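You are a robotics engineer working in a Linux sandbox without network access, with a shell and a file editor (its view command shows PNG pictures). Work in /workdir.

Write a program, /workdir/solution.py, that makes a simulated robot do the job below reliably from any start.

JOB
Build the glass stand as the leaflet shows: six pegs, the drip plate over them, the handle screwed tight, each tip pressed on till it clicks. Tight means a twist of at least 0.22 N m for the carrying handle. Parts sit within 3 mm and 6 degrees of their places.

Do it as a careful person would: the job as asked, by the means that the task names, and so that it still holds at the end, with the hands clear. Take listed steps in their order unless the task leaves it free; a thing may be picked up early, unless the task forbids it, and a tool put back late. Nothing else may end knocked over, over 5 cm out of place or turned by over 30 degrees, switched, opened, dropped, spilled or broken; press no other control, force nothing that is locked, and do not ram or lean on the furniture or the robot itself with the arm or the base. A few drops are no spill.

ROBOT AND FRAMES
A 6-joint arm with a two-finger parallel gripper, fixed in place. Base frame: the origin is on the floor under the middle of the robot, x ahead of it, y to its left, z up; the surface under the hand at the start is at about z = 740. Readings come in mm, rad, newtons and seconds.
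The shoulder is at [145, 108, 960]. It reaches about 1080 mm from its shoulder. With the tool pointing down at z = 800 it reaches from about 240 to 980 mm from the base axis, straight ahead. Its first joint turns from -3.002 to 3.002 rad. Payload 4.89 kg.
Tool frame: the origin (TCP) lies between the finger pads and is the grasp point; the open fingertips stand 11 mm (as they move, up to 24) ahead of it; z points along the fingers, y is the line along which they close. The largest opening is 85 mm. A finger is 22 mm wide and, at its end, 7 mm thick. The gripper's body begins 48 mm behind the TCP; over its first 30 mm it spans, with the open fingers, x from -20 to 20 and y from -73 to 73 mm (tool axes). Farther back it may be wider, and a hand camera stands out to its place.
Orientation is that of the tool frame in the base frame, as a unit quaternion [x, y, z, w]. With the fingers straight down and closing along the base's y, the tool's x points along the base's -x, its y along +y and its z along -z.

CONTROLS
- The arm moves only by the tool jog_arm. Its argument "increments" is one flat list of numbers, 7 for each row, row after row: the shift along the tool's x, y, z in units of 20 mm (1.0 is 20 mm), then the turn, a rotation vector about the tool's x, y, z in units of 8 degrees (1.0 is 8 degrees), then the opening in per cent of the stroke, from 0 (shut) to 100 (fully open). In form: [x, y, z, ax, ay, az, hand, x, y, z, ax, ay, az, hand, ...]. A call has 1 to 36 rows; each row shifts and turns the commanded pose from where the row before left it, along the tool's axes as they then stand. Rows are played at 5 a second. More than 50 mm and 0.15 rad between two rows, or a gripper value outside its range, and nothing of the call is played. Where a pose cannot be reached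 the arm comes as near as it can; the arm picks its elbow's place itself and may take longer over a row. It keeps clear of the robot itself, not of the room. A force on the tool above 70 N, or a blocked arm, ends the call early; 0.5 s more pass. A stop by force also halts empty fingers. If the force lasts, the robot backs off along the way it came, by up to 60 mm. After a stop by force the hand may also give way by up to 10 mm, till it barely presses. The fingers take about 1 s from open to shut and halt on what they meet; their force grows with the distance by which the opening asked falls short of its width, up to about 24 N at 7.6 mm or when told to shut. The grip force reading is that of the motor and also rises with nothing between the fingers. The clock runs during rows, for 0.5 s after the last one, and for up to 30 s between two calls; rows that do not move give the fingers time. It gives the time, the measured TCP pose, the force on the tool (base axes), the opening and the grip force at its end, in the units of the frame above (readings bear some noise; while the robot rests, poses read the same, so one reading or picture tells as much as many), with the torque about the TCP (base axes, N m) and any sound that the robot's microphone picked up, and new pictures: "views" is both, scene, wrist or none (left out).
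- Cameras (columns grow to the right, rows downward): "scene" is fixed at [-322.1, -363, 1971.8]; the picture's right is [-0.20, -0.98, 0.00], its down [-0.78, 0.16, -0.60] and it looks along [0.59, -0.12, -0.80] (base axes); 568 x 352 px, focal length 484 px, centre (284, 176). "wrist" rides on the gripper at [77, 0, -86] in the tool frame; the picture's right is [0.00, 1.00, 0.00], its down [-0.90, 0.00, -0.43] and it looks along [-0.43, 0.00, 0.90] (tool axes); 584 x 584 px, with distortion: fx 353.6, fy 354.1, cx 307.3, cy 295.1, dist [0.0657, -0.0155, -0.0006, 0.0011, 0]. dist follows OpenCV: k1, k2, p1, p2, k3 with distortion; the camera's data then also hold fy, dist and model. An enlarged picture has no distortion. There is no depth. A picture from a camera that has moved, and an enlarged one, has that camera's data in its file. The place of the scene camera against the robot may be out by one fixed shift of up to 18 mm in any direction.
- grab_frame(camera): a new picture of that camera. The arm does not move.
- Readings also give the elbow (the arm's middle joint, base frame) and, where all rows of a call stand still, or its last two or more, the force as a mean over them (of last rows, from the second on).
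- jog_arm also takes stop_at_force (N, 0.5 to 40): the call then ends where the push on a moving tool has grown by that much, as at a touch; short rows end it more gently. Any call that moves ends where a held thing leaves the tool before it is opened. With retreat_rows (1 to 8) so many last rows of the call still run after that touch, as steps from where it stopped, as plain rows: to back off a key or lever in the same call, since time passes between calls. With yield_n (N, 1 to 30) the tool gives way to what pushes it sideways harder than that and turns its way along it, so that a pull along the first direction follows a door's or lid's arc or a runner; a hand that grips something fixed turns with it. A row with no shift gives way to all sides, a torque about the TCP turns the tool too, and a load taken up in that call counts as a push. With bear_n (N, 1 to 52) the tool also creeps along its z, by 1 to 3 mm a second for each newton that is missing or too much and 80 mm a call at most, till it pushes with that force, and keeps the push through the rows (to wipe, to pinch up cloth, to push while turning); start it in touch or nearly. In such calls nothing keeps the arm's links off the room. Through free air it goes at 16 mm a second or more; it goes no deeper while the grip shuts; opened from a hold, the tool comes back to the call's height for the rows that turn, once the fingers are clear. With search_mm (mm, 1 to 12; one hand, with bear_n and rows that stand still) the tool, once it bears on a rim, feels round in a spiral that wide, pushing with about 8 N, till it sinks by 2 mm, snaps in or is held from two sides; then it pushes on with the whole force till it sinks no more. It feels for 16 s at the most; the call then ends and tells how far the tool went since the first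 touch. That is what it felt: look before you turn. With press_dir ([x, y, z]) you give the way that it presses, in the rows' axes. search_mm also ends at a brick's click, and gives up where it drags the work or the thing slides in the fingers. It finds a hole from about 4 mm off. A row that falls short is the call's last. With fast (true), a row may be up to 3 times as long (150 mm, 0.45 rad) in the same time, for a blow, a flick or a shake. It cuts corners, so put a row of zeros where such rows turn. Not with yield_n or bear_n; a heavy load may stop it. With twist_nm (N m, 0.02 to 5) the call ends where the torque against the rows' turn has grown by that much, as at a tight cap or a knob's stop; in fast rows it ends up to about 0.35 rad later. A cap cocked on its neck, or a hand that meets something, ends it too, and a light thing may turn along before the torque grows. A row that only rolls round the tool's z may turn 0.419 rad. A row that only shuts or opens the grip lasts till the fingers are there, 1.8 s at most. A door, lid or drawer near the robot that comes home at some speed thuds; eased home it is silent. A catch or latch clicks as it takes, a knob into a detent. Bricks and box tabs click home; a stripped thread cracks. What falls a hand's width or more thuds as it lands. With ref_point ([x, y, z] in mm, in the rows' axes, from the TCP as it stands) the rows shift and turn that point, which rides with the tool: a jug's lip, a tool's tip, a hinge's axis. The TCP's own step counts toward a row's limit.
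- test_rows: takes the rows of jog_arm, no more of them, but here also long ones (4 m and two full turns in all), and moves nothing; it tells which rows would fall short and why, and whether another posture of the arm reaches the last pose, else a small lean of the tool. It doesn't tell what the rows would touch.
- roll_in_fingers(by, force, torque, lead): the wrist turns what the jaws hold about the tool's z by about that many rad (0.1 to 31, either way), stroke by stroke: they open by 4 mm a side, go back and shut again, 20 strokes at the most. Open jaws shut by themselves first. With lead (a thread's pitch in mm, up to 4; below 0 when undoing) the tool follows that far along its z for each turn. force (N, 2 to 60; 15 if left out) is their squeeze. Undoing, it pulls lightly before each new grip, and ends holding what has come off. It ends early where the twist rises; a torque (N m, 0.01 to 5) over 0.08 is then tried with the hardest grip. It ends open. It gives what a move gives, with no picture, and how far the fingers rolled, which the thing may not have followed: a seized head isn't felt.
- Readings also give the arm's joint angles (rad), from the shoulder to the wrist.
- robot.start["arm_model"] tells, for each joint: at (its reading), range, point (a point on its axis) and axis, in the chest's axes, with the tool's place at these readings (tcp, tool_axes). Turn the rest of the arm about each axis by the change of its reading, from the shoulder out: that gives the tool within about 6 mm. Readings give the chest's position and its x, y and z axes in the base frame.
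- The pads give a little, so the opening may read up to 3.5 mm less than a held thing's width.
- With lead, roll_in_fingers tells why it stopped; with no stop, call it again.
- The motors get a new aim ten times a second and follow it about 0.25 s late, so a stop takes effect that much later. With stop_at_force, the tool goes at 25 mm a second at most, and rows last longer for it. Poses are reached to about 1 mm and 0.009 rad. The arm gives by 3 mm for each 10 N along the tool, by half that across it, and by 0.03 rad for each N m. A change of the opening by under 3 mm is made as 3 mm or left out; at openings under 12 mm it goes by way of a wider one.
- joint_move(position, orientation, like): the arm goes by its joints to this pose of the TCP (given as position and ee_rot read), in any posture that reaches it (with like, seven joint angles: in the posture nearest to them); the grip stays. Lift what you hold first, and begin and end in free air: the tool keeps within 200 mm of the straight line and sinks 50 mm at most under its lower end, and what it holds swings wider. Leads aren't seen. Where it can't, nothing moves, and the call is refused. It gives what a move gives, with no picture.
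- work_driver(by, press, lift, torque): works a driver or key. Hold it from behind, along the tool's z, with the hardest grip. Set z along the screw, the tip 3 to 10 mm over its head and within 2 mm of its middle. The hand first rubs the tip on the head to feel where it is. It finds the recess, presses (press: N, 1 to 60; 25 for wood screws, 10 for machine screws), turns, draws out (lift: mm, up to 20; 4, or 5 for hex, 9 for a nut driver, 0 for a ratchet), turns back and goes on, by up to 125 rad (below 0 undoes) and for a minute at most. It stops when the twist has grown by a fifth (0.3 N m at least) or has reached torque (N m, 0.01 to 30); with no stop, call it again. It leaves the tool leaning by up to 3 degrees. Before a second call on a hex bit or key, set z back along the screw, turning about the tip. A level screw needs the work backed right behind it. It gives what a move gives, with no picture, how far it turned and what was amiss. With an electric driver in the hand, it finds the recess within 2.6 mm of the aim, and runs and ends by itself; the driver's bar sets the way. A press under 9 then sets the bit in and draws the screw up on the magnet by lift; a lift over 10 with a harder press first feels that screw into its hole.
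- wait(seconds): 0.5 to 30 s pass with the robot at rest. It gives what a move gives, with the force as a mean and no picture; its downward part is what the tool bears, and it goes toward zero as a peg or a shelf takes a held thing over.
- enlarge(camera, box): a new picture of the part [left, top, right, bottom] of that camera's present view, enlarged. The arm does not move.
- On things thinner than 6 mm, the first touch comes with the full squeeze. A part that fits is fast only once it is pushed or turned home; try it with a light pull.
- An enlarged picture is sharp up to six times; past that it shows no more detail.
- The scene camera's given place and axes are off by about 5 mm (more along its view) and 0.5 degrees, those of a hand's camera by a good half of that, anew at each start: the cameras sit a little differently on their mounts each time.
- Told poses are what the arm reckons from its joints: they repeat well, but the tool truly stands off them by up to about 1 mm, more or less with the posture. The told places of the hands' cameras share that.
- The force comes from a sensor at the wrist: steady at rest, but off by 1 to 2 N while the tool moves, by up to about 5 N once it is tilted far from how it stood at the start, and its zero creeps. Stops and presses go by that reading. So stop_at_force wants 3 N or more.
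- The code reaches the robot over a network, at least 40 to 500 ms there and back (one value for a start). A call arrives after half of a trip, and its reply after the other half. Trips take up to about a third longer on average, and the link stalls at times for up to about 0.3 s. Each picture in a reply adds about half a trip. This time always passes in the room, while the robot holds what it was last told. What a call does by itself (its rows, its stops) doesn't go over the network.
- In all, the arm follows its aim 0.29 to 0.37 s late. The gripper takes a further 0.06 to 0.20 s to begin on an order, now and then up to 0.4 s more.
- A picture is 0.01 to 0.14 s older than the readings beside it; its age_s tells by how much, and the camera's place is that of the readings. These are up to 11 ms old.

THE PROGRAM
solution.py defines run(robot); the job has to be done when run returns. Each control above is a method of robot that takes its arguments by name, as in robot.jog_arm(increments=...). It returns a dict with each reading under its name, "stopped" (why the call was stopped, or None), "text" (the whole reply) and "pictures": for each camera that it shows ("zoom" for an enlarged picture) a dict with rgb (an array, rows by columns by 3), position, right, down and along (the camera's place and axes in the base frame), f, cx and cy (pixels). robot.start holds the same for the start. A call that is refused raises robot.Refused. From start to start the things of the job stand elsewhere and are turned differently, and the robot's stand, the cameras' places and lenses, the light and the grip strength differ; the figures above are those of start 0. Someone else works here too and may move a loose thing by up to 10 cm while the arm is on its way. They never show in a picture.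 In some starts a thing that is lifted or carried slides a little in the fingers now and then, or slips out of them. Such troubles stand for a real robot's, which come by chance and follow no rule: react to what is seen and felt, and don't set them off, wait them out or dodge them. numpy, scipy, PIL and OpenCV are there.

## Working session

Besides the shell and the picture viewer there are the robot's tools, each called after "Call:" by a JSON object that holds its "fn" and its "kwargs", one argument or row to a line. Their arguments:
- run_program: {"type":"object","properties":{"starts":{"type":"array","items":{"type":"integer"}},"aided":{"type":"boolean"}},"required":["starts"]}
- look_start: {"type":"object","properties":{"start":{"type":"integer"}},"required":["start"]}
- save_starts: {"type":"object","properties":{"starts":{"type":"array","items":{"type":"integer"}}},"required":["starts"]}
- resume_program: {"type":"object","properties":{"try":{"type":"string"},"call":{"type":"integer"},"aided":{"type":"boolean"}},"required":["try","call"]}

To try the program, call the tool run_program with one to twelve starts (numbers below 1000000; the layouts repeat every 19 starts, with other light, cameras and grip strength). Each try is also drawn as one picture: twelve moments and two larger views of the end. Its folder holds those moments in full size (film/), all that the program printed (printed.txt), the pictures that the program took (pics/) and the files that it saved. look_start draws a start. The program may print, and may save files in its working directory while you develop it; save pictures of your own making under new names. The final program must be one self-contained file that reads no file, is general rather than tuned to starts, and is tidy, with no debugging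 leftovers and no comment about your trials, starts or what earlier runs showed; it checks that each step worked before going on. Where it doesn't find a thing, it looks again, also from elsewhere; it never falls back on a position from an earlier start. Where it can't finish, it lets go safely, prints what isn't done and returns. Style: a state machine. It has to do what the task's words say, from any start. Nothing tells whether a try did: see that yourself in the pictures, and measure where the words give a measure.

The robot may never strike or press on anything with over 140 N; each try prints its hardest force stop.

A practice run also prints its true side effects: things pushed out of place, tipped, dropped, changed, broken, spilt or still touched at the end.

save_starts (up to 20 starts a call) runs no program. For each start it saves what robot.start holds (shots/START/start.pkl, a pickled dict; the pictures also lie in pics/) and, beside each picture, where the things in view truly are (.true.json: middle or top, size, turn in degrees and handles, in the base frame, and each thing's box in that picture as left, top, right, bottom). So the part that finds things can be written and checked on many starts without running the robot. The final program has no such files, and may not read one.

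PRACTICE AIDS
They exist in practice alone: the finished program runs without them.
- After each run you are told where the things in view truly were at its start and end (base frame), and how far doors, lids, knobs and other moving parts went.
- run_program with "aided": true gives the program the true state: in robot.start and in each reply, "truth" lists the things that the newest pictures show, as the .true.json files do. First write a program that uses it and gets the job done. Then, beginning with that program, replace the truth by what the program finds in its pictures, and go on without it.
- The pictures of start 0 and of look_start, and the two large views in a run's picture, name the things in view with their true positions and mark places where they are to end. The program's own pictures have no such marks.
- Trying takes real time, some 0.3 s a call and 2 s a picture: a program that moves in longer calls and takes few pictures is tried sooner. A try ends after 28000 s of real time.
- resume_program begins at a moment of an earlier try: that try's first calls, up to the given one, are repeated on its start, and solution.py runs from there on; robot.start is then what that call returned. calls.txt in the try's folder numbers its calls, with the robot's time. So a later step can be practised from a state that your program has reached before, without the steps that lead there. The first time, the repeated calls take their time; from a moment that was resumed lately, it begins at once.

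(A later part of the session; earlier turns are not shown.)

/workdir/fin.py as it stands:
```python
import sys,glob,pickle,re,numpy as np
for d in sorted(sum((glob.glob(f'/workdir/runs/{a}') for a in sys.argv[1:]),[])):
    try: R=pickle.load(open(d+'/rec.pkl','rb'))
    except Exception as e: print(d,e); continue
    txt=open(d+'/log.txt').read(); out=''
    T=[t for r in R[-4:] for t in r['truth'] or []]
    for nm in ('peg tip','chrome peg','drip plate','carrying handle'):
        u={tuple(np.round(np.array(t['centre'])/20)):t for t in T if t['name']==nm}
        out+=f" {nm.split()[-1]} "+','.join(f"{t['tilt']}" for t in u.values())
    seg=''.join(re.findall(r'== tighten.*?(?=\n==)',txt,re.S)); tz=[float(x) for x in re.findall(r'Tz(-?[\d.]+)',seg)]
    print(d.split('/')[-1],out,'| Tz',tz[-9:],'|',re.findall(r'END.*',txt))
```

```bash
cd /workdir && cat t52.py; python3 t52.py | tail -60
```

```text
import glob,re,numpy as np
for d in sorted(glob.glob('runs/01[2-7]_*')+glob.glob('runs/02[0-9]_*')+glob.glob('runs/0[3-9]*')):
    try: txt=open(d+'/log.txt').read()
    except Exception: continue
    st='';out=[]
    for l in txt.split('\n'):
        if l.startswith('=='): st=l.split()[1]
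        m=re.match(r'  fit (peg|tip|drip plate|handle) q([\d.]+) d\[(.*?)\]',l)
        if m and st.startswith('set_'):
            v=np.array(m.group(3).split(),float)
            if np.linalg.norm(v)>2.5: out.append(f"{st}:{v.round(1)}")
        if 'TROUBLE' in l: out.append(l[10:70])
        if 'thud' in l: out.append('thud')
    if out: print(d[5:],'; '.join(out)[:400])
012_start19 set_down:[ 0.5  0.2 -2.7]
012_start21 set_down:[ 0.4 -0.8  2.5]
013_start39 set_down:[-2.9  5.6  3.1];  fetch there is no clear way;  fetch there is no clear way;  fetch there is no clear way;  fetch there is no clear way;  fetch there is no clear way;  fetch there is no clear way;  fetch there is no clear way;  fetch there is no clear way;  fetch there is no clear way;  fetch there is no clear way;  fetch there is no clear way;  fetch there is no clear way;  fetch there 
013_start41  fetch there is no clear way;  fetch there is no clear way;  fetch there is no clear way;  fetch there is no clear way;  fetch there is no clear way;  fetch there is no clear way;  fetch there is no clear way;  fetch there is no clear way;  fetch there is no clear way;  fetch there is no clear way;  fetch there is no clear way;  fetch there is no clear way;  fetch there is no clear way;  fetch the
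013_start42 set_peg:[0.8 0.3 2.6];  fetch there is no clear way;  fetch there is no clear way;  fetch there is no clear way;  fetch there is no clear way;  fetch there is no clear way;  fetch there is no clear way;  fetch there is no clear way
013_start43  fetch there is no room to take the handle;  fetch there is no room to take the handle;  fetch there is no room to take the handle;  fetch there is no room to take the handle;  fetch there is no room to take the handle;  fetch there is no room to take the handle;  fetch there is no room to take the handle;  fetch there is no room to take the handle;  fetch there is no room to take the handle;  fet
013_start44  fetch there is no clear way;  fetch there is no clear way;  fetch there is no clear way;  fetch there is no clear way;  fetch there is no clear way;  fetch there is no clear way;  fetch there is no clear way;  fetch there is no clear way;  fetch there is no clear way;  fetch there is no clear way;  fetch there is no clear way;  fetch there is no clear way;  fetch there is no clear way;  fetch the
013_start45 set_down:[-0.3 -0.7  3. ];  set_down the handle did not come down on the table; set_down:[-3.4  0.8  3.9];  set_down the handle did not come down on the table; set_down:[-3.5  1.1  4.9];  set_down the handle did not come down on the table; set_down:[-0.9 -0.3  3.1];  set_down the handle did not come down on the table; set_down:[-1.  -0.2  3.1];  set_down the handle did not come down on the table; 
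013_start46  fetch the fingers closed to 20.0 mm on the tip;  fetch the tip is no longer where it was seen
013_start47 set_down:[-3.  2.  4.];  set_down the handle did not come down on the table; set_down:[-4.2  2.2  3.3];  set_down the handle did not come down on the table;  set_down the arm did not get where it was sent (stopped in ; set_down:[-1.2  0.1  4.2];  set_down the handle did not come down on the table;  set_down the handle is not seen in the fingers as it was ta; set_down:[-2.4  1.4  4.6];  set_down th
014_start49  fetch the fingers closed to 0.0 mm on the handle; set_down:[-0.3  0.6  4.3]
014_start50 set_down:[0.9 6.6 5.5]
014_start52 set_down:[-3.6  2.2  5.2]
014_start53  fetch the peg is no longer where it was seen;  set_down there is no clear way;  set_down there is no clear way;  set_down there is no clear way;  set_down there is no clear way;  set_down there is no clear way;  set_down there is no clear way; thud;  recover the arm did not get where it was sent (stopped in r; thud;  fetch there is no room to take the handle;  fetch there is no room to take the h
014_start54 set_down:[-1.8  0.5  3.1];  press_tip the tip did not click;  recover the arm did not get where it was sent (out of reach;  press_tip the tip did not click;  recover the arm did not get where it was sent (out of reach;  press_tip the tip did not click;  recover the arm did not get where it was sent (out of reach
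014_start55 set_down:[ 0.2 -2.  -2. ]
014_start56 set_down:[-6.2  3.   5.3]
014_start62 set_down:[ 3.3 -0.2  2.5]
014_start64  fetch the peg is no longer where it was seen;  fetch the peg is no longer where it was seen;  fetch the peg is no longer where it was seen;  fetch the peg is no longer where it was seen; set_down:[-3.3  6.2 -0.9];  fetch there is no room to take the tip;  fetch there is no room to take the tip;  fetch there is no room to take the tip;  fetch there is no room to take the tip;  fetch there is no ro
016_start48 thud
016_start50  fetch the tip is no longer where it was seen
016_start56 thud
017_start69 set_down:[1.  5.6 4.4]; set_down:[-0.1 -4.6 -2. ]; set_down:[-0.   4.4  1.1];  set_down the handle does not keep still in the fingers; set_down:[1.5 5.6 3. ]
017_start71 set_down:[-7.3  3.8  5.9]
017_start72 set_peg:[ 0.5 -0.1 -3.2]; set_down:[0.2 0.2 3.7]
017_start73 set_down:[-2.5  4.3  3.8]; set_down:[-1.4  3.6  1.3]
017_start74 set_down:[ 0.1 -1.7 -1.9]
017_start83 set_down:[-1.5  2.2 -0.1]
020_start114 set_down:[ 1.3 -2.3 -1.2]
020_start115  fetch the fingers met something on their way to the handle
020_start117 set_down:[-0.  -1.5  2.1]
020_start118 set_down:[-3.   0.4  2.9]
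020_start120 set_down:[ 2.8 -1.5 -1.6]
020_start121 set_down:[-1.7  1.1  2.4]
020_start122  fetch there is no clear way;  recover the arm did not get where it was sent (stopped in r; set_down:[-4.4 -0.3  2.6];  fetch the fingers closed to 0.0 mm on the tip
020_start123 set_down:[-3.2 -2.4  3.4]
023_start124 set_down:[-5.1  0.6  1.8]
023_start126 set_down:[0.8 3.4 3.4];  fetch the fingers closed to 0.0 mm on the tip
023_start128 set_down:[ 2.3 -1.6  2.4]
023_start130 set_plate:[-0.6  0.5 -3. ]; set_down:[-1.3  2.3  3.7]
023_start131 set_down:[ 0.4 -2.5 -1.1]
023_start141 set_tip:[1.4 1.3 1.6]
024_start150  set_plate test drop;  set_down test drop; set_down:[ 0.3 -2.8 -0.4];  set_tip test drop; thud;  set_tip test drop;  fetch there is no room to take the tip; thud;  set_down the arm did not get where it was sent (stopped in ;  fetch the views of the tip do not agree;  fetch the views of the tip do not agree;  fetch the views of the tip do not agree;  fetch the views of the tip do not agree;  fetch 
024_start151  set_plate test drop;  set_down test drop; set_down:[-2.7  1.1  3.6];  set_tip test drop; thud;  set_tip test drop;  fetch there is no room to take the tip;  fetch there is no room to take the tip;  survey there is no clear way;  survey there is no clear way;  survey there is no clear way;  survey there is no clear way;  survey there is no clear way;  survey there is no clear way;  survey there is
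024_start152  set_plate test drop;  set_down test drop; set_down:[ 2.8 -4.6 -1. ];  set_tip test drop;  survey there is no clear way;  survey there is no clear way;  survey there is no clear way;  survey there is no clear way;  survey there is no clear way;  survey there is no clear way;  survey there is no clear way;  survey there is no clear way;  survey there is no clear way;  survey there is no clear way; 
024_start153  set_plate test drop;  set_down test drop; set_down:[-0.4 -2.7  2.1];  set_tip test drop; thud;  set_tip test drop;  choose no tip was found;  choose no tip was found;  choose no tip was found;  choose no tip was found;  choose no tip was found;  choose no tip was found;  choose no tip was found;  choose no tip was found;  choose no tip was found;  choose no tip was found;  choose no tip was found
024_start154  set_plate test drop;  set_down test drop;  fetch there is no room to take the handle;  choose no handle was found;  fetch the handle is no longer where it was seen;  fetch there is no room to take the handle;  fetch there is no room to take the handle;  choose no handle was found;  choose no handle was found;  choose no handle was found;  fetch there is no room to take the handle;  fetch there is
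024_start155  fetch the fingers closed to 0.0 mm on the drip plate;  fetch there is no clear way;  fetch there is no clear way;  fetch there is no clear way;  fetch there is no clear way;  fetch there is no clear way;  fetch there is no clear way;  fetch there is no clear way;  fetch there is no clear way;  fetch there is no clear way;  fetch there is no clear way;  fetch there is no clear way;  fetch there is
```

Call:
{"fn": "run_program", "kwargs": {
  "starts": [155,156,157,158,159,160,161,162,163,164]
}}

```text
start 155: the program ran to its end; ended at 733 s after 375 calls; force stops 0; side effects: none; picture: runs/025_start155/film.png
truly, at the start (base frame, mm): chrome peg middle [434.0, -624.0, 813.0], turned -135.0 degrees; chrome peg middle [398.0, -660.0, 813.0], turned -135.0 degrees; chrome peg middle [363.0, -695.0, 813.0], turned -135.0 degrees; chrome peg middle [469.0, -660.0, 813.0], turned -135.0 degrees; chrome peg middle [434.0, -695.0, 813.0], turned -135.0 degrees; chrome peg middle [398.0, -730.0, 813.0], turned -135.0 degrees; drip plate middle [862.0, -249.0, 752.0], turned 86.0 degrees; carrying handle middle [737.0, -409.0, 758.0], turned 131.0 degrees; peg tip middle [591.0, -654.0, 750.0], turned 40.0 degrees; peg tip middle [392.0, -564.0, 750.0], turned 102.0 degrees; peg tip middle [540.0, -287.0, 750.0], turned 163.0 degrees; peg tip middle [272.0, -748.0, 750.0], turned -75.0 degrees; peg tip middle [329.0, -617.0, 750.0], turned 19.0 degrees; peg tip middle [293.0, -455.0, 750.0], turned -116.0 degrees; glass stand base middle [564.0, -465.0, 771.0], turned -135.0 degrees
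truly, at the end (base frame, mm): chrome peg middle [628.0, -402.0, 813.0], turned -135.0 degrees; chrome peg middle [651.0, -489.0, 813.0], turned -135.0 degrees; chrome peg middle [588.0, -552.0, 813.0], turned -135.0 degrees; chrome peg middle [541.0, -378.0, 813.0], turned -135.0 degrees; chrome peg middle [477.0, -442.0, 813.0], turned -135.0 degrees; chrome peg middle [501.0, -529.0, 813.0], turned -135.0 degrees; drip plate middle [564.0, -466.0, 778.0], turned 105.0 degrees; carrying handle middle [565.0, -465.0, 865.0], turned -162.0 degrees; peg tip middle [588.0, -552.0, 879.0], turned -19.0 degrees; peg tip middle [628.0, -402.0, 878.0], turned -138.0 degrees; peg tip middle [651.0, -489.0, 878.0], turned 117.0 degrees; peg tip middle [477.0, -442.0, 878.0], turned -60.0 degrees; peg tip middle [541.0, -378.0, 878.0], turned -55.0 degrees; peg tip middle [501.0, -529.0, 878.0], turned 64.0 degrees
The glass stand is built.

start 156: the program ran to its end; ended at 730 s after 389 calls; force stops 0; side effects: none; picture: runs/025_start156/film.png
truly, at the start (base frame, mm): chrome peg middle [398.0, -660.0, 813.0], turned -135.0 degrees; chrome peg middle [363.0, -695.0, 813.0], turned -135.0 degrees; chrome peg middle [328.0, -730.0, 813.0], turned -135.0 degrees; chrome peg middle [434.0, -695.0, 813.0], turned -135.0 degrees; chrome peg middle [398.0, -730.0, 813.0], turned -135.0 degrees; chrome peg middle [363.0, -766.0, 813.0], turned -135.0 degrees; drip plate middle [728.0, -286.0, 752.0], turned 96.0 degrees; carrying handle middle [344.0, -419.0, 758.0], turned -169.0 degrees; peg tip middle [230.0, -676.0, 750.0], turned -163.0 degrees; peg tip middle [328.0, -510.0, 750.0], turned 115.0 degrees; peg tip middle [563.0,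 -666.0, 750.0], turned 7.0 degrees; peg tip middle [227.0, -569.0, 750.0], turned -17.0 degrees; peg tip middle [313.0, -644.0, 750.0], turned -101.0 degrees; peg tip middle [395.0, -868.0, 750.0], turned -146.0 degrees
truly, at the end (base frame, mm): chrome peg middle [593.0, -437.0, 813.0], turned -135.0 degrees; chrome peg middle [616.0, -524.0, 813.0], turned -135.0 degrees; chrome peg middle [552.0, -588.0, 813.0], turned -135.0 degrees; chrome peg middle [506.0, -414.0, 813.0], turned -135.0 degrees; chrome peg middle [442.0, -477.0, 813.0], turned -135.0 degrees; chrome peg middle [465.0, -564.0, 813.0], turned -135.0 degrees; drip plate middle [529.0, -501.0, 778.0], turned 105.0 degrees; carrying handle middle [529.0, -501.0, 865.0], turned -173.0 degrees; peg tip middle [505.0, -414.0, 878.0], turned 123.0 degrees; peg tip middle [552.0, -588.0, 878.0], turned 55.0 degrees; peg tip middle [616.0, -524.0, 878.0], turned -53.0 degrees; peg tip middle [465.0, -564.0, 878.0], turned 162.0 degrees; peg tip middle [593.0, -437.0, 878.0], turned 20.0 degrees; peg tip middle [442.0, -478.0, 878.0], turned -130.0 degrees
The glass stand is built.

start 157: the program ran to its end; ended at 753 s after 367 calls; force stops 0; side effects: none; picture: runs/025_start157/film.png
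truly, at the start (base frame, mm): chrome peg middle [434.0, -624.0, 813.0], turned -135.0 degrees; chrome peg middle [398.0, -660.0, 813.0], turned -135.0 degrees; chrome peg middle [363.0, -695.0, 813.0], turned -135.0 degrees; chrome peg middle [469.0, -660.0, 813.0], turned -135.0 degrees; chrome peg middle [434.0, -695.0, 813.0], turned -135.0 degrees; chrome peg middle [398.0, -730.0, 813.0], turned -135.0 degrees; drip plate middle [729.0, -203.0, 752.0], turned 37.0 degrees; carrying handle middle [434.0, -401.0, 758.0], turned -136.0 degrees; peg tip middle [185.0, -617.0, 750.0], turned 83.0 degrees; peg tip middle [529.0, -274.0, 750.0], turned -4.0 degrees; peg tip middle [318.0, -515.0, 750.0], turned -174.0 degrees; peg tip middle [417.0, -790.0, 750.0], turned 104.0 degrees; peg tip middle [326.0, -416.0, 750.0], turned -180.0 degrees; peg tip middle [244.0, -482.0, 750.0], turned -110.0 degrees
truly, at the end (base frame, mm): chrome peg middle [628.0, -401.0, 813.0], turned -135.0 degrees; chrome peg middle [651.0, -488.0, 813.0], turned -135.0 degrees; chrome peg middle [587.0, -552.0, 813.0], turned -135.0 degrees; chrome peg middle [541.0, -378.0, 813.0], turned -135.0 degrees; chrome peg middle [477.0, -442.0, 813.0], turned -135.0 degrees; chrome peg middle [500.0, -529.0, 813.0], turned -135.0 degrees; drip plate middle [563.0, -465.0, 778.0], turned 45.0 degrees; carrying handle middle [564.0, -465.0, 865.0], turned -167.0 degrees; peg tip middle [477.0, -442.0, 878.0], turned -175.0 degrees; peg tip middle [651.0, -488.0, 878.0], turned -34.0 degrees; peg tip middle [628.0, -401.0, 878.0], turned -55.0 degrees; peg tip middle [541.0, -378.0, 878.0], turned -100.0 degrees; peg tip middle [587.0, -552.0, 878.0], turned 121.0 degrees; peg tip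 middle [500.0, -529.0, 878.0], turned 69.0 degrees
The glass stand is built.

start 158: the program ran to its end; ended at 812 s after 403 calls; force stops 0; side effects: none; picture: runs/025_start158/film.png
truly, at the start (base frame, mm): chrome peg middle [363.0, -695.0, 813.0], turned -135.0 degrees; chrome peg middle [328.0, -730.0, 813.0], turned -135.0 degrees; chrome peg middle [292.0, -766.0, 813.0], turned -135.0 degrees; chrome peg middle [398.0, -730.0, 813.0], turned -135.0 degrees; chrome peg middle [363.0, -766.0, 813.0], turned -135.0 degrees; chrome peg middle [328.0, -801.0, 813.0], turned -135.0 degrees; drip plate middle [791.0, -268.0, 752.0], turned -173.0 degrees; carrying handle middle [560.0, -371.0, 758.0], turned -44.0 degrees; peg tip middle [454.0, -374.0, 750.0], turned 163.0 degrees; peg tip middle [335.0, -615.0, 750.0], turned -51.0 degrees; peg tip middle [276.0, -655.0, 750.0], turned -32.0 degrees; peg tip middle [472.0, -723.0, 750.0], turned -49.0 degrees; peg tip middle [577.0, -665.0, 750.0], turned -59.0 degrees; peg tip middle [187.0, -660.0, 750.0], turned 110.0 degrees
truly, at the end (base frame, mm): chrome peg middle [557.0, -469.0, 813.0], turned -135.0 degrees; chrome peg middle [580.0, -556.0, 813.0], turned -135.0 degrees; chrome peg middle [516.0, -620.0, 813.0], turned -135.0 degrees; chrome peg middle [470.0, -445.0, 813.0], turned -135.0 degrees; chrome peg middle [407.0, -509.0, 813.0], turned -134.0 degrees; chrome peg middle [430.0, -596.0, 813.0], turned -134.0 degrees; drip plate middle [493.0, -533.0, 778.0], turned 165.0 degrees; carrying handle middle [493.0, -532.0, 865.0], turned 9.0 degrees; peg tip middle [580.0, -556.0, 878.0], turned -77.0 degrees; peg tip middle [430.0, -596.0, 878.0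], turned -170.0 degrees; peg tip middle [407.0, -509.0, 878.0], turned 88.0 degrees; peg tip middle [557.0, -469.0, 878.0], turned 148.0 degrees; peg tip middle [516.0, -620.0, 878.0], turned 121.0 degrees; peg tip middle [470.0, -445.0, 878.0], turned 80.0 degrees
fetch: the peg is no longer where it was seen
The glass stand is built.

start 159: the program ran to its end; ended at 749 s after 403 calls; force stops 0; side effects: none; picture: runs/025_start159/film.png
truly, at the start (base frame, mm): chrome peg middle [363.0, -624.0, 813.0], turned -135.0 degrees; chrome peg middle [327.0, -660.0, 813.0], turned -135.0 degrees; chrome peg middle [433.0, -624.0, 813.0], turned -135.0 degrees; chrome peg middle [363.0, -695.0, 813.0], turned -135.0 degrees; drip plate middle [760.0, -218.0, 752.0], turned -48.0 degrees; carrying handle middle [410.0, -246.0, 752.0], turned 50.0 degrees; peg tip middle [253.0, -410.0, 750.0], turned -162.0 degrees; peg tip middle [139.0, -576.0, 750.0], turned 31.0 degrees; peg tip middle [171.0, -716.0, 750.0], turned 53.0 degrees; peg tip middle [370.0, -378.0, 750.0], turned 179.0 degrees; peg tip middle [315.0, -404.0, 750.0], turned 54.0 degrees; peg tip middle [461.0, -575.0, 750.0], turned -7.0 degrees; glass stand base middle [529.0, -430.0, 771.0], turned -135.0 degrees
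truly, at the end (base frame, mm): chrome peg middle [592.0, -366.0, 813.0], turned -135.0 degrees; chrome peg middle [615.0, -453.0, 813.0], turned -135.0 degrees; chrome peg middle [551.0, -516.0, 813.0], turned -135.0 degrees; chrome peg middle [505.0, -342.0, 813.0], turned -135.0 degrees; chrome peg middle [441.0, -406.0, 813.0], turned -149.0 degrees; chrome peg middle [464.0, -492.0, 813.0], turned -135.0 degrees; drip plate middle [527.0, -429.0, 778.0], turned -75.0 degrees; carrying handle middle [528.0, -429.0, 865.0], turned 121.0 degrees; peg tip middle [464.0, -492.0, 878.0], turned 19.0 degrees; peg tip middle [505.0, -342.0, 878.0], turned -46.0 degrees; peg tip middle [441.0, -406.0, 878.0], turned 63.0 degrees; peg tip middle [551.0, -516.0, 878.0], turned 164.0 degrees; peg tip middle [592.0, -366.0, 878.0], turned 170.0 degrees; peg tip middle [615.0, -453.0, 878.0], turned -67.0 degrees
set_handle: the arm did not get where it was sent (out of reach)
recover: the arm did not get where it was sent (out of reach)
The glass stand is built.

start 160: the program ran to its end; ended at 808 s after 426 calls; force stops 0; side effects: none; picture: runs/025_start160/film.png
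truly, at the start (base frame, mm): chrome peg middle [328.0, -518.0, 813.0], turned -135.0 degrees; chrome peg middle [292.0, -554.0, 813.0], turned -135.0 degrees; chrome peg middle [257.0, -589.0, 813.0], turned -135.0 degrees; chrome peg middle [363.0, -554.0, 813.0], turned -135.0 degrees; chrome peg middle [328.0, -589.0, 813.0], turned -135.0 degrees; chrome peg middle [292.0, -624.0, 813.0], turned -135.0 degrees; drip plate middle [610.0, -76.0, 752.0], turned -155.0 degrees; carrying handle middle [371.0, -207.0, 758.0], turned -1.0 degrees; peg tip middle [70.0, -588.0, 750.0], turned 72.0 degrees; peg tip middle [340.0, -683.0, 750.0], turned -137.0 degrees; peg tip middle [300.0, -288.0, 750.0], turned 171.0 degrees; peg tip middle [333.0, -446.0, 750.0], turned -72.0 degrees; peg tip middle [264.0, -336.0, 750.0], turned 29.0 degrees; peg tip middle [293.0, -402.0, 750.0], turned 53.0 degrees; glass stand base middle [458.0, -359.0, 771.0], turned -135.0 degrees
truly, at the end (base frame, mm): chrome peg middle [522.0, -295.0, 813.0], turned -134.0 degrees; chrome peg middle [545.0, -382.0, 813.0], turned -135.0 degrees; chrome peg middle [481.0, -446.0, 813.0], turned -135.0 degrees; chrome peg middle [435.0, -272.0, 813.0], turned -135.0 degrees; chrome peg middle [371.0, -336.0, 813.0], turned -146.0 degrees; chrome peg middle [394.0, -423.0, 813.0], turned -135.0 degrees; drip plate middle [457.0, -359.0, 778.0], turned -135.0 degrees; carrying handle middle [458.0, -359.0, 865.0], turned 106.0 degrees; peg tip middle [371.0, -336.0, 878.0], turned 89.0 degrees; peg tip middle [435.0, -272.0, 878.0], turned 148.0 degrees; peg tip middle [481.0, -446.0, 878.0], turned 126.0 degrees; peg tip middle [394.0, -423.0, 878.0], turned 110.0 degrees; peg tip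 middle [522.0, -295.0, 878.0], turned 154.0 degrees; peg tip middle [545.0, -382.0, 878.0], turned 22.0 degrees
set_down: the arm did not get where it was sent (stopped in row 8: the held thing left the tool; the commanded pose is now the measured one)
fetch: the fingers closed to 0.0 mm on the tip
The glass stand is built.

start 161: the program ran to its end; ended at 831 s after 401 calls; force stops 0; side effects: none; picture: runs/025_start161/film.png
truly, at the start (base frame, mm): chrome peg middle [433.0, -554.0, 813.0], turned -135.0 degrees; chrome peg middle [398.0, -589.0, 813.0], turned -135.0 degrees; chrome peg middle [363.0, -624.0, 813.0], turned -135.0 degrees; chrome peg middle [469.0, -589.0, 813.0], turned -135.0 degrees; chrome peg middle [433.0, -624.0, 813.0], turned -135.0 degrees; chrome peg middle [398.0, -660.0, 813.0], turned -135.0 degrees; drip plate middle [664.0, -128.0, 752.0], turned -120.0 degrees; carrying handle middle [366.0, -280.0, 758.0], turned -152.0 degrees; peg tip middle [243.0, -456.0, 750.0], turned 104.0 degrees; peg tip middle [382.0, -718.0, 750.0], turned 138.0 degrees; peg tip middle [413.0, -339.0, 750.0], turned -148.0 degrees; peg tip middle [382.0, -410.0, 750.0], turned -50.0 degrees; peg tip middle [331.0, -535.0, 750.0], turned -163.0 degrees; glass stand base middle [564.0, -395.0, 771.0], turned -135.0 degrees
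truly, at the end (base frame, mm): chrome peg middle [628.0, -331.0, 813.0], turned -135.0 degrees; chrome peg middle [651.0, -418.0, 813.0], turned -135.0 degrees; chrome peg middle [588.0, -481.0, 813.0], turned -135.0 degrees; chrome peg middle [541.0, -308.0, 813.0], turned -135.0 degrees; chrome peg middle [477.0, -372.0, 813.0], turned -135.0 degrees; chrome peg middle [501.0, -458.0, 813.0], turned -135.0 degrees; drip plate middle [564.0, -395.0, 778.0], turned -134.0 degrees; carrying handle middle [564.0, -395.0, 865.0], turned 92.0 degrees; peg tip middle [501.0, -458.0, 878.0], turned -74.0 degrees; peg tip middle [541.0, -308.0, 878.0], turned 47.0 degrees; peg tip middle [477.0, -372.0, 878.0], turned 11.0 degrees; peg tip middle [651.0, -418.0, 878.0], turned -174.0 degrees; peg tip middle [588.0, -481.0, 878.0], turned -110.0 degrees; peg tip middle [628.0, -331.0, 878.0], turned -43.0 degrees
set_down: the handle did not come down on the table
recover: there is no clear way
The glass stand is built.

start 162: the program ran to its end; ended at 827 s after 372 calls; force stops 0; side effects: none; picture: runs/025_start162/film.png
truly, at the start (base frame, mm): chrome peg middle [434.0, -624.0, 813.0], turned -135.0 degrees; chrome peg middle [398.0, -660.0, 813.0], turned -135.0 degrees; chrome peg middle [363.0, -695.0, 813.0], turned -135.0 degrees; chrome peg middle [469.0, -660.0, 813.0], turned -135.0 degrees; chrome peg middle [434.0, -695.0, 813.0], turned -135.0 degrees; chrome peg middle [398.0, -730.0, 813.0], turned -135.0 degrees; drip plate middle [796.0, -284.0, 752.0], turned -46.0 degrees; carrying handle middle [604.0, -185.0, 758.0], turned -87.0 degrees; peg tip middle [528.0, -727.0, 750.0], turned -21.0 degrees; peg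 tip middle [384.0, -572.0, 750.0], turned 56.0 degrees; peg tip middle [361.0, -482.0, 750.0], turned -166.0 degrees; peg tip middle [272.0, -631.0, 750.0], turned 78.0 degrees; peg tip middle [425.0, -377.0, 750.0], turned 15.0 degrees; peg tip middle [171.0, -592.0, 750.0], turned -155.0 degrees; glass stand base middle [564.0, -465.0, 771.0], turned -135.0 degrees
truly, at the end (base frame, mm): chrome peg middle [628.0, -401.0, 813.0], turned -135.0 degrees; chrome peg middle [651.0, -488.0, 813.0], turned -135.0 degrees; chrome peg middle [588.0, -552.0, 813.0], turned -135.0 degrees; chrome peg middle [541.0, -379.0, 813.0], turned -135.0 degrees; chrome peg middle [478.0, -442.0, 813.0], turned -135.0 degrees; chrome peg middle [501.0, -529.0, 813.0], turned -135.0 degrees; drip plate middle [564.0, -465.0, 778.0], turned -75.0 degrees; carrying handle middle [564.0, -465.0, 865.0], turned -149.0 degrees; peg tip middle [501.0, -529.0, 878.0], turned 159.0 degrees; peg tip middle [628.0, -401.0, 878.0], turned 175.0 degrees; peg tip middle [588.0, -552.0, 878.0], turned 134.0 degrees; peg tip middle [541.0, -379.0, 878.0], turned 3.0 degrees; peg tip middle [651.0, -488.0, 878.0], turned 1.0 degrees; peg tip middle [478.0, -442.0, 878.0], turned -140.0 degrees
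The glass stand is built.

start 163: the program ran to its end; ended at 749 s after 366 calls; force stops 0; side effects: none; picture: runs/025_start163/film.png
truly, at the start (base frame, mm): chrome peg middle [469.0, -518.0, 813.0], turned -135.0 degrees; chrome peg middle [434.0, -553.0, 813.0], turned -135.0 degrees; chrome peg middle [398.0, -589.0, 813.0], turned -135.0 degrees; chrome peg middle [504.0, -553.0, 813.0], turned -135.0 degrees; chrome peg middle [469.0, -589.0, 813.0], turned -135.0 degrees; chrome peg middle [434.0, -624.0, 813.0], turned -135.0 degrees; drip plate middle [862.0, -132.0, 752.0], turned 64.0 degrees; carrying handle middle [537.0, -212.0, 758.0], turned -5.0 degrees; peg tip middle [413.0, -333.0, 750.0], turned 124.0 degrees; peg tip middle [550.0, -530.0, 750.0], turned -89.0 degrees; peg tip middle [592.0, -638.0, 750.0], turned -51.0 degrees; peg tip middle [410.0, -251.0, 750.0], turned 53.0 degrees; peg tip middle [689.0, -484.0, 750.0], turned 32.0 degrees; peg tip middle [530.0, -714.0, 750.0], turned -57.0 degrees
truly, at the end (base frame, mm): chrome peg middle [663.0, -296.0, 813.0], turned -135.0 degrees; chrome peg middle [686.0, -382.0, 813.0], turned -135.0 degrees; chrome peg middle [623.0, -446.0, 813.0], turned -144.0 degrees; chrome peg middle [576.0, -272.0, 813.0], turned -135.0 degrees; chrome peg middle [513.0, -336.0, 813.0], turned -135.0 degrees; chrome peg middle [536.0, -423.0, 813.0], turned -135.0 degrees; drip plate middle [600.0, -360.0, 778.0], turned 45.0 degrees; carrying handle middle [600.0, -359.0, 865.0], turned 104.0 degrees; peg tip middle [663.0, -296.0, 878.0], turned -115.0 degrees; peg tip middle [623.0, -446.0, 878.0], turned 167.0 degrees; peg tip middle [576.0, -272.0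, 878.0], turned -127.0 degrees; peg tip middle [536.0, -423.0, 878.0], turned -127.0 degrees; peg tip middle [686.0, -382.0, 878.0], turned -88.0 degrees; peg tip middle [513.0, -336.0, 878.0], turned -41.0 degrees
The glass stand is built.

start 164: the program ran to its end; ended at 825 s after 393 calls; force stops 0; side effects: none; picture: runs/025_start164/film.png
truly, at the start (base frame, mm): chrome peg middle [363.0, -554.0, 813.0], turned -135.0 degrees; chrome peg middle [328.0, -589.0, 813.0], turned -135.0 degrees; chrome peg middle [292.0, -624.0, 813.0], turned -135.0 degrees; chrome peg middle [398.0, -589.0, 813.0], turned -135.0 degrees; chrome peg middle [363.0, -624.0, 813.0], turned -135.0 degrees; chrome peg middle [328.0, -660.0, 813.0], turned -135.0 degrees; drip plate middle [653.0, -159.0, 752.0], turned -147.0 degrees; carrying handle middle [278.0, -466.0, 758.0], turned 80.0 degrees; peg tip middle [443.0, -710.0, 750.0], turned -45.0 degrees; peg tip middle [371.0, -247.0, 750.0], turned -177.0 degrees; peg tip middle [211.0, -549.0, 750.0], turned 38.0 degrees; peg tip middle [151.0, -515.0, 750.0], turned -85.0 degrees; peg tip middle [168.0, -401.0, 750.0], turned 146.0 degrees; peg tip middle [324.0, -325.0, 750.0], turned 84.0 degrees; glass stand base middle [494.0, -394.0, 771.0], turned -135.0 degrees
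truly, at the end (base frame, mm): chrome peg middle [557.0, -331.0, 813.0], turned -135.0 degrees; chrome peg middle [580.0, -418.0, 813.0], turned -135.0 degrees; chrome peg middle [517.0, -481.0, 813.0], turned -135.0 degrees; chrome peg middle [470.0, -307.0, 813.0], turned -135.0 degrees; chrome peg middle [407.0, -371.0, 813.0], turned -135.0 degrees; chrome peg middle [430.0, -458.0, 813.0], turned -135.0 degrees; drip plate middle [495.0, -394.0, 778.0], turned -135.0 degrees; carrying handle middle [494.0, -394.0, 865.0], turned 60.0 degrees; peg tip middle [557.0, -331.0, 878.0], turned 60.0 degrees; peg tip middle [517.0, -481.0, 878.0], turned 124.0 degrees; peg tip middle [430.0, -458.0, 878.0], turned -143.0 degrees; peg tip middle [407.0, -371.0, 878.0], turned -70.0 degrees; peg tip middle [470.0, -307.0, 878.0], turned 73.0 degrees; peg tip middle [580.0, -418.0, 878.0], turned 53.0 degrees
fetch: the fingers closed to 34.9 mm on the handle
The glass stand is built.
```

```bash
cd /workdir; cat lg.sh; for s in 158 159; do echo "######## $s"; W=230 ./lg.sh 025_start$s TROUBLE 14 14; done
```

```text
#!/bin/bash
# lg.sh run pattern before after
grep -m${5:-1} -B$3 -A$4 "$2" runs/$1/log.txt | sed "s/'stop_at_force'/saf/; s/; the commanded pose is now the measured one//; s/; 's line, as far along as the tool got//; s/'bear_n'/bear/; s/stopped in row/st/" | cut -c1-${W:-200}
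######## 158
== set_peg #63 [108.2] 
  #65 [115.3] 31r g0  p[471.4, -448.1, 908.9] F[0.0, 0.0, 0.3] Tz0.02 w9.9 j6 -1.307 
  #66 pic
  fit peg q0.97 d[0.84 1.08 1.31] tool[ -0.99   0.83 121.52] ax[14.68 -3.05] 
  fit ? q0.87 d[ 0.18 -0.1   0.  ] tool[ -0.32 -90.21 169.34] ax[0. 0.] 
  #67 [116.8] 3r g0  p[472.2, -448.1, 887.8] F[0.0, 0.3, 0.0] Tz0.01 w9.9 j6 -1.309 
  #68 [118.0] 2r g0  p[472.2, -449.3, 887.7] F[-0.5, 0.5, -0.4] Tz0.01 w9.9 j6 -1.304 
  #69 [119.2] 2r g0  p[471.6, -448.5, 887.7] F[-0.3, -0.1, -0.7] Tz0.02 w9.9 j6 -1.304 
  #70 [121.7] 11r g0 {saf: 5} p[471.4, -448.2, 867.2] F[0.6, 0.3, 1.0] Tz0.01 w9.9 j6 -1.304 st 10: touch
  #71 [123.2] 2r g33  p[471.4, -448.2, 867.2] F[0.1, 0.3, 0.5] Tz0.01 w27.7 j6 -1.304 
== fetch #71 [123.2] peg[ 346. -695.  830.]
  #73 [127.6] 17r g33  p[346.5, -694.8, 929.0] F[-0.3, 0.7, 0.5] Tz0.01 w27.7 j6 -1.883 
  #74 pic
  fit peg q0.19 d[-1.78  2.74  0.  ] tool[ -0.25   2.65 167.45] ax[2.82 4.9 ] 
!! TROUBLE fetch the peg is no longer where it was seen
== recover #74 [127.6] 
  #75 [129.3] 2r g54  p[346.5, -694.8, 929.1] F[-0.5, 0.7, 0.4] Tz0.0 w45.5 j6 -1.883 
  #76 [131.5] 7r g54  p[346.4, -694.7, 1099.8] F[-0.2, 0.4, -0.5] Tz0.0 w45.5 j6 -1.883 
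== survey #76 [131.5] 
  #78 [132.8] 2r g54  p[346.4, -694.7, 1099.8] F[-0.3, 0.3, -0.2] Tz0.0 w45.5 j6 -1.883 
  #79 [137.8] 21r g100  p[642.4, -275.4, 1100.0] F[-0.9, 0.0, 0.0] Tz0.02 w85.1 j6 -1.812 
  #80 pic
  #82 [141.6] 14r g100  p[513.9, -474.1, 1099.2] F[0.1, 0.8, -0.2] Tz0.01 w85.1 j6 -1.841 
  #83 pic
  #85 [145.3] 14r g100  p[326.7, -618.7, 1099.0] F[-0.3, 0.5, 0.1] Tz0.0 w85.1 j6 -1.848 
  #86 pic
  #88 [149.2] 14r g100  p[101.7, -691.5, 1099.5] F[0.0, 0.9, 0.2] Tz0.01 w85.1 j6 -1.855 
  #89 pic
  fitted {'peg': [0, 1], 'drip plate': [], 'handle': [], 'tip': []} loose [('drip plate', 793, -267, 752, 0), ('handle', 565, -369, 760, 91), ('tip', 189, -659, 750, 0), ('tip', 278, -655, 750, 0), ('tip', 474, -723, 750, 0), ('ti
######## 159
  fit handle q0.68 d[ 0.47 -1.51  0.  ] tool[ -1.09  -0.92 200.03] ax[0.27 4.46] 
  #188 [319.0] 2r g71  p[538.8, -241.5, 926.8] F[0.0, 0.1, 0.9] Tz0.0 w60.1 j6 0.328 
  #189 [321.5] 9r g71 {saf: 5} p[538.8, -241.2, 884.1] F[-0.2, -0.2, 0.9] Tz0.01 w60.1 j6 0.328 
  #190 [323.1] 2r g0  p[538.8, -241.2, 884.4] F[-0.3, -0.3, 1.1] Tz0.01 w34.9 j6 0.33 
== set_handle #190 [323.1] 
  #192 [331.1] 36r g0  p[528.1, -429.5, 990.7] F[-0.4, -0.3, -0.2] Tz0.02 w34.9 j6 -1.475 
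  #193 [332.4] 3r g0  p[528.0, -430.0, 970.9] F[-0.2, 0.0, 0.3] Tz0.02 w34.9 j6 -1.475 
  #194 pic
  fit handle q0.38 d[-4.8  -4.29 -0.48] tool[  5.89  -1.33 144.94] ax[-37.38   7.99] 
  #195 [333.6] 2r g0  p[528.5, -428.3, 971.8] F[-0.3, -0.4, -0.3] Tz0.02 w34.9 j6 -1.491 
  #196 pic
  fit handle q0.42 d[ 0.23 -0.21 -0.58] tool[  5.82  -1.63 145.52] ax[-37.16  10.01] 
  fit ? q0.73 d[-0.39 -0.58  0.  ] tool[ 10.17  -2.01 231.61] ax[-37.87   2.3 ] 
  #197 [335.1] 3r g0  p[527.9, -429.5, 965.6] F[-1.3, 1.3, 28.5] Tz0.0 w34.9 j6 -1.492 
!! TROUBLE set_handle the arm did not get where it was sent (out of reach)
== recover #197 [335.1] 
  #199 [343.0] 36r g0  p[538.1, -240.2, 916.3] F[-0.4, -0.4, 0.4] Tz0.02 w34.9 j6 0.323 
  #200 [343.9] 1r g0  p[538.1, -240.2, 916.5] F[-0.4, -0.3, 0.4] Tz0.01 w34.9 j6 0.323 
!! TROUBLE recover the arm did not get where it was sent (out of reach)
== recover #200 [343.9] 
  #201 [345.8] 36r g0 {saf: 5} p[538.5, -240.5, 903.5] F[-0.1, -0.4, 0.3] Tz0.0 w34.9 j6 0.323 st 7: touch
  #202 [347.3] 2r g62  p[538.5, -240.5, 903.5] F[-0.2, -0.3, 0.9] Tz-0.01 w52.7 j6 0.323 
  #203 [349.6] 8r g62  p[538.7, -239.6, 1100.3] F[-0.3, -0.6, 0.5] Tz-0.02 w52.7 j6 0.325 
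== survey #203 [349.6] 
  #205 [350.7] 2r g62  p[538.5, -240.4, 1099.9] F[-0.4, -0.3, 0.3] Tz-0.01 w52.7 j6 0.323 
  #206 [357.4] 30r g100  p[628.7, -170.3, 1099.7] F[-0.6, -0.8, 0.5] Tz0.0 w85.3 j6 -1.822 
  #207 pic
  #209 [360.8] 13r g100  p[535.3, -369.2, 1100.7] F[-0.1, -0.1, 1.1] Tz-0.01 w85.3 j6 -1.848 
  #210 pic
```

```bash
cd /workdir && for s in 160 161 164; do echo "######## $s"; W=230 ./lg.sh 025_start$s TROUBLE 14 10; done; python3 fin.py '025_*'
```

```text
######## 160
  #175 pic
  #177 [306.6] 12r g100  p[166.8, -526.5, 1100.3] F[0.6, 0.5, 0.2] Tz-0.01 w85.1 j6 -1.929 
  #178 pic
  fitted {'peg': [0, 1, 2, 3, 4, 5], 'drip plate': [0], 'handle': [], 'tip': []} loose [('handle', 371, -207, 757, 89), ('tip', 341, -684, 750, 0), ('tip', 70, -589, 750, 0), ('tip', 334, -446, 750, 0), ('tip', 300, -288, 750, 0),
== fetch #178 [306.6] handle[ 371. -207.  757.]
  #180 [311.2] 2r g100  p[166.9, -526.4, 1100.4] F[0.5, -0.1, 0.2] Tz-0.01 w85.1 j6 -1.929 
  #181 [315.6] 18r g40  p[357.0, -206.9, 879.2] F[-0.7, 0.2, -0.7] Tz-0.03 w34.6 j6 -1.21 
  #182 pic
  fit handle q0.65 d[-0.05 -1.04  0.  ] tool[-41.92  -0.53 147.16] ax[932.68  10.46] 
  #183 [317.7] 5r g40  p[357.3, -206.8, 811.3] F[0.1, 0.1, -0.3] Tz-0.02 w34.6 j6 -1.199 
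  #184 [320.3] 9r g40 {saf: 5} p[357.2, -206.7, 770.0] F[-0.8, 0.1, 0.1] Tz-0.01 w34.6 j6 -1.199 
  #185 [322.1] 2r g0  p[357.2, -206.7, 770.0] F[-1.2, 0.4, -0.2] Tz-0.01 w13.7 j6 -1.199 
== set_down #185 [322.1] 
  #187 [324.3] 36r g0  p[357.3, -206.7, 859.6] F[-0.9, 1.1, -1.2] Tz-0.07 w0.0 j6 -1.199 st 8: the held thing left the tool
!! TROUBLE set_down the arm did not get where it was sent (st 8: the held thing left the tool)
== recover #187 [324.3] 
  #188 [325.9] 2r g21  p[357.3, -206.8, 859.7] F[-0.9, 0.9, -1.0] Tz-0.07 w17.9 j6 -1.199 
  #189 [328.7] 10r g21  p[357.4, -206.4, 1100.0] F[-1.1, 0.2, -1.1] Tz-0.03 w17.9 j6 -1.197 
== survey #189 [328.7] 
  #191 [330.0] 2r g21  p[357.4, -206.4, 1099.9] F[-0.7, 0.3, -1.0] Tz-0.04 w17.9 j6 -1.197 
  #192 [334.6] 19r g100  p[535.6, -133.8, 1099.5] F[0.0, 0.4, -0.1] Tz-0.01 w85.1 j6 -1.876 
  #193 pic
  #195 [338.0] 12r g100  p[459.9, -305.1, 1100.2] F[-0.4, 0.6, -0.8] Tz-0.01 w85.1 j6 -1.906 
  #196 pic
  #198 [341.4] 12r g100  p[331.8, -440.5, 1100.0] F[0.0, 0.0, -0.1] Tz-0.01 w85.1 j6 -1.927 
######## 161
  fit handle q0.67 d[ 0.87 -3.08 -0.02] tool[  7.02  -2.9  146.96] ax[-849.38   27.4 ] 
  #177 [332.5] 5r g40  p[367.8, -280.2, 810.1] F[0.6, 0.9, 0.3] Tz0.05 w34.1 j6 -1.253 
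  #178 [333.7] 2r g40  p[367.7, -280.1, 810.2] F[0.7, 0.7, 0.4] Tz0.04 w34.1 j6 -1.253 
  #179 [336.3] 9r g40 {saf: 5} p[367.5, -279.2, 768.4] F[0.7, 0.1, 0.3] Tz0.0 w34.1 j6 -1.253 
  #180 [338.2] 2r g0  p[367.6, -279.2, 768.5] F[0.4, -0.3, 0.3] Tz0.0 w14.0 j6 -1.253 
== set_down #180 [338.2] 
  #182 [345.6] 31r g0  p[562.6, -204.4, 863.2] F[-0.9, -0.8, 1.3] Tz0.14 w14.0 j6 -0.67 
  #183 pic
  fit handle q0.61 d[-3.99  0.07  3.24] tool[60.85  0.06 46.75] ax[-887.38    1.38] 
  #184 [347.4] 2r g0  p[561.0, -205.0, 860.4] F[-1.1, -1.2, 1.4] Tz0.17 w14.0 j6 -0.637 
  #185 pic
  fit handle q0.73 d[-0.97  0.28 -0.14] tool[61.42  0.33 45.95] ax[-896.88    0.82] 
  #186 [349.4] 4r g0  p[559.9, -205.1, 826.8] F[-1.0, -1.5, 0.9] Tz0.24 w14.0 j6 -0.625 
  #187 [352.4] 11r g0 {saf: 4} p[560.0, -204.8, 822.3] F[-1.1, -0.9, 0.9] Tz0.14 w14.0 j6 -0.62 
!! TROUBLE set_down the handle did not come down on the table
== recover #187 [352.4] 
!! TROUBLE recover there is no clear way
== recover #187 [352.4] 
  #188 [358.9] 28r g0 {saf: 5} p[560.0, -204.8, 822.3] F[-1.0, -1.1, 0.7] Tz0.18 w14.0 j6 -0.62 
  #189 [360.5] 2r g38  p[561.2, -204.7, 822.4] F[-0.9, -1.3, 1.6] Tz0.19 w31.7 j6 -0.616 
  #190 [363.6] 11r g38  p[561.7, -205.5, 1099.8] F[-0.3, -1.9, 1.2] Tz0.24 w31.7 j6 -0.623 
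== survey #190 [363.6] 
  #192 [365.1] 2r g38  p[561.7, -205.6, 1099.7] F[-0.1, -1.6, 1.3] Tz0.21 w31.7 j6 -0.621 
  #193 [370.6] 23r g100  p[823.9, -158.2, 1099.1] F[-0.7, 0.7, 0.3] Tz0.0 w84.8 j6 -1.756 
  #194 pic
######## 164
  #165 pic
  #167 [316.9] 12r g100  p[175.4, -575.0, 1099.5] F[0.4, 0.7, -0.3] Tz0.02 w85.1 j6 -1.904 
  #168 pic
  fitted {'peg': [0, 1, 2, 3, 4, 5], 'drip plate': [0], 'handle': [], 'tip': []} loose [('handle', 278, -464, 759, 89), ('tip', 150, -515, 750, 0), ('tip', 168, -401, 750, 0), ('tip', 371, -247, 750, 0), ('tip', 441, -711, 750, 0)
== fetch #168 [316.9] handle[ 278. -464.  759.]
  #170 [321.9] 2r g100  p[175.4, -575.0, 1099.5] F[0.6, 0.3, -0.4] Tz0.02 w85.1 j6 -1.904 
  #171 [328.2] 27r g40  p[274.7, -480.1, 881.2] F[0.3, -1.1, 0.2] Tz0.01 w34.6 j6 0.237 
  #172 pic
  fit handle q0.68 d[-0.24  0.23 -0.  ] tool[ 18.22  -0.19 153.48] ax[-856.73   10.93] 
  #173 [330.6] 5r g40  p[274.7, -480.3, 813.1] F[0.5, -1.3, 0.4] Tz0.04 w34.6 j6 0.23 
  #174 [331.9] 2r g40  p[274.7, -480.3, 813.2] F[0.5, -1.4, 0.3] Tz0.05 w34.6 j6 0.23 
  #175 [333.2] 2r g40  p[276.0, -480.8, 812.9] F[0.5, -1.2, 0.2] Tz0.05 w34.6 j6 0.232 
  #176 [335.9] 9r g40 {saf: 5} p[276.1, -480.5, 771.0] F[0.3, -0.9, 1.0] Tz0.05 w34.9 j6 0.232 
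  #177 [337.4] 2r g0  p[276.1, -480.6, 771.1] F[0.7, -1.0, 0.4] Tz0.06 w34.9 j6 0.232 
!! TROUBLE fetch the fingers closed to 34.9 mm on the handle
== recover #177 [337.4] 
  #178 [339.2] 2r g62  p[276.1, -480.6, 771.1] F[0.6, -1.0, 0.3] Tz0.05 w53.1 j6 0.232 
  #179 [342.7] 13r g62  p[275.2, -480.8, 1099.7] F[0.6, -1.5, -0.4] Tz0.05 w53.1 j6 0.232 
== survey #179 [342.7] 
  #181 [344.3] 2r g62  p[275.2, -480.8, 1099.7] F[0.6, -1.3, -0.2] Tz0.05 w53.1 j6 0.232 
  #182 [352.4] 36r g100  p[581.7, -150.8, 1099.9] F[-0.2, -0.7, 0.0] Tz0.01 w85.1 j6 -1.845 
  #183 [353.6] 2r g100  p[581.6, -150.9, 1099.9] F[0.0, -0.2, -0.1] Tz0.0 w85.1 j6 -1.845 
  #184 pic
  #186 [357.6] 12r g100  p[498.1, -336.5, 1100.0] F[0.8, 0.0, -0.1] Tz-0.01 w85.1 j6 -1.878 
  #187 pic
025_start155  tip  peg  plate  handle  | Tz [0.41, 0.49, 0.01, 0.0, -0.01, 0.01, 0.02, 0.02, 0.02] | ['END troubles 0 calls 375 clock 733.3 cpu 20']
025_start156  tip  peg  plate  handle  | Tz [0.24, 0.32, 0.39, 0.46, 0.0, 0.0, -0.01, -0.01, 0.0] | ['END troubles 0 calls 389 clock 730.2 cpu 20']
025_start157  tip  peg  plate  handle  | Tz [0.24, 0.28, 0.37, 0.51, -0.01, -0.02, -0.02, -0.01, -0.03] | ['END troubles 0 calls 367 clock 752.5 cpu 20']
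025_start158  tip  peg  plate  handle  | Tz [0.44, 0.52, 0.01, 0.0, 0.01, 0.01, 0.01, 0.02, 0.03] | ['END troubles 1 calls 403 clock 811.8 cpu 24']
025_start159  tip  peg  plate  handle  | Tz [0.37, 0.45, -0.02, -0.01, -0.01, -0.01, 0.0, 0.0, 0.01] | ['END troubles 2 calls 403 clock 748.6 cpu 23']
025_start160  tip  peg  plate  handle  | Tz [-0.26, 0.29, 0.36, 0.42, -0.01, -0.03, -0.03, -0.03, 0.0] | ['END troubles 2 calls 426 clock 808.1 cpu 25']
025_start161  tip  peg  plate  handle  | Tz [0.02, 0.01, -0.39, 0.47, 0.0, 0.0, 0.01, 0.01, 0.01] | ['END troubles 2 calls 401 clock 830.6 cpu 24']
025_start162  tip  peg  plate  handle  | Tz [0.35, 0.43, 0.0, -0.01, 0.02, 0.01, 0.0, 0.01, 0.0] | ['END troubles 0 calls 372 clock 826.7 cpu 20']
025_start163  tip  peg  plate  handle  | Tz [0.27, 0.34, 0.39, 0.52, 0.01, -0.01, -0.01, -0.02, 0.01] | ['END troubles 0 calls 366 clock 748.7 cpu 21']
025_start164  tip  peg  plate  handle  | Tz [0.41, 0.49, 0.0, 0.01, -0.01, -0.01, 0.0, 0.01, -0.01] | ['END troubles 1 calls 393 clock 825.3 cpu 24']
```

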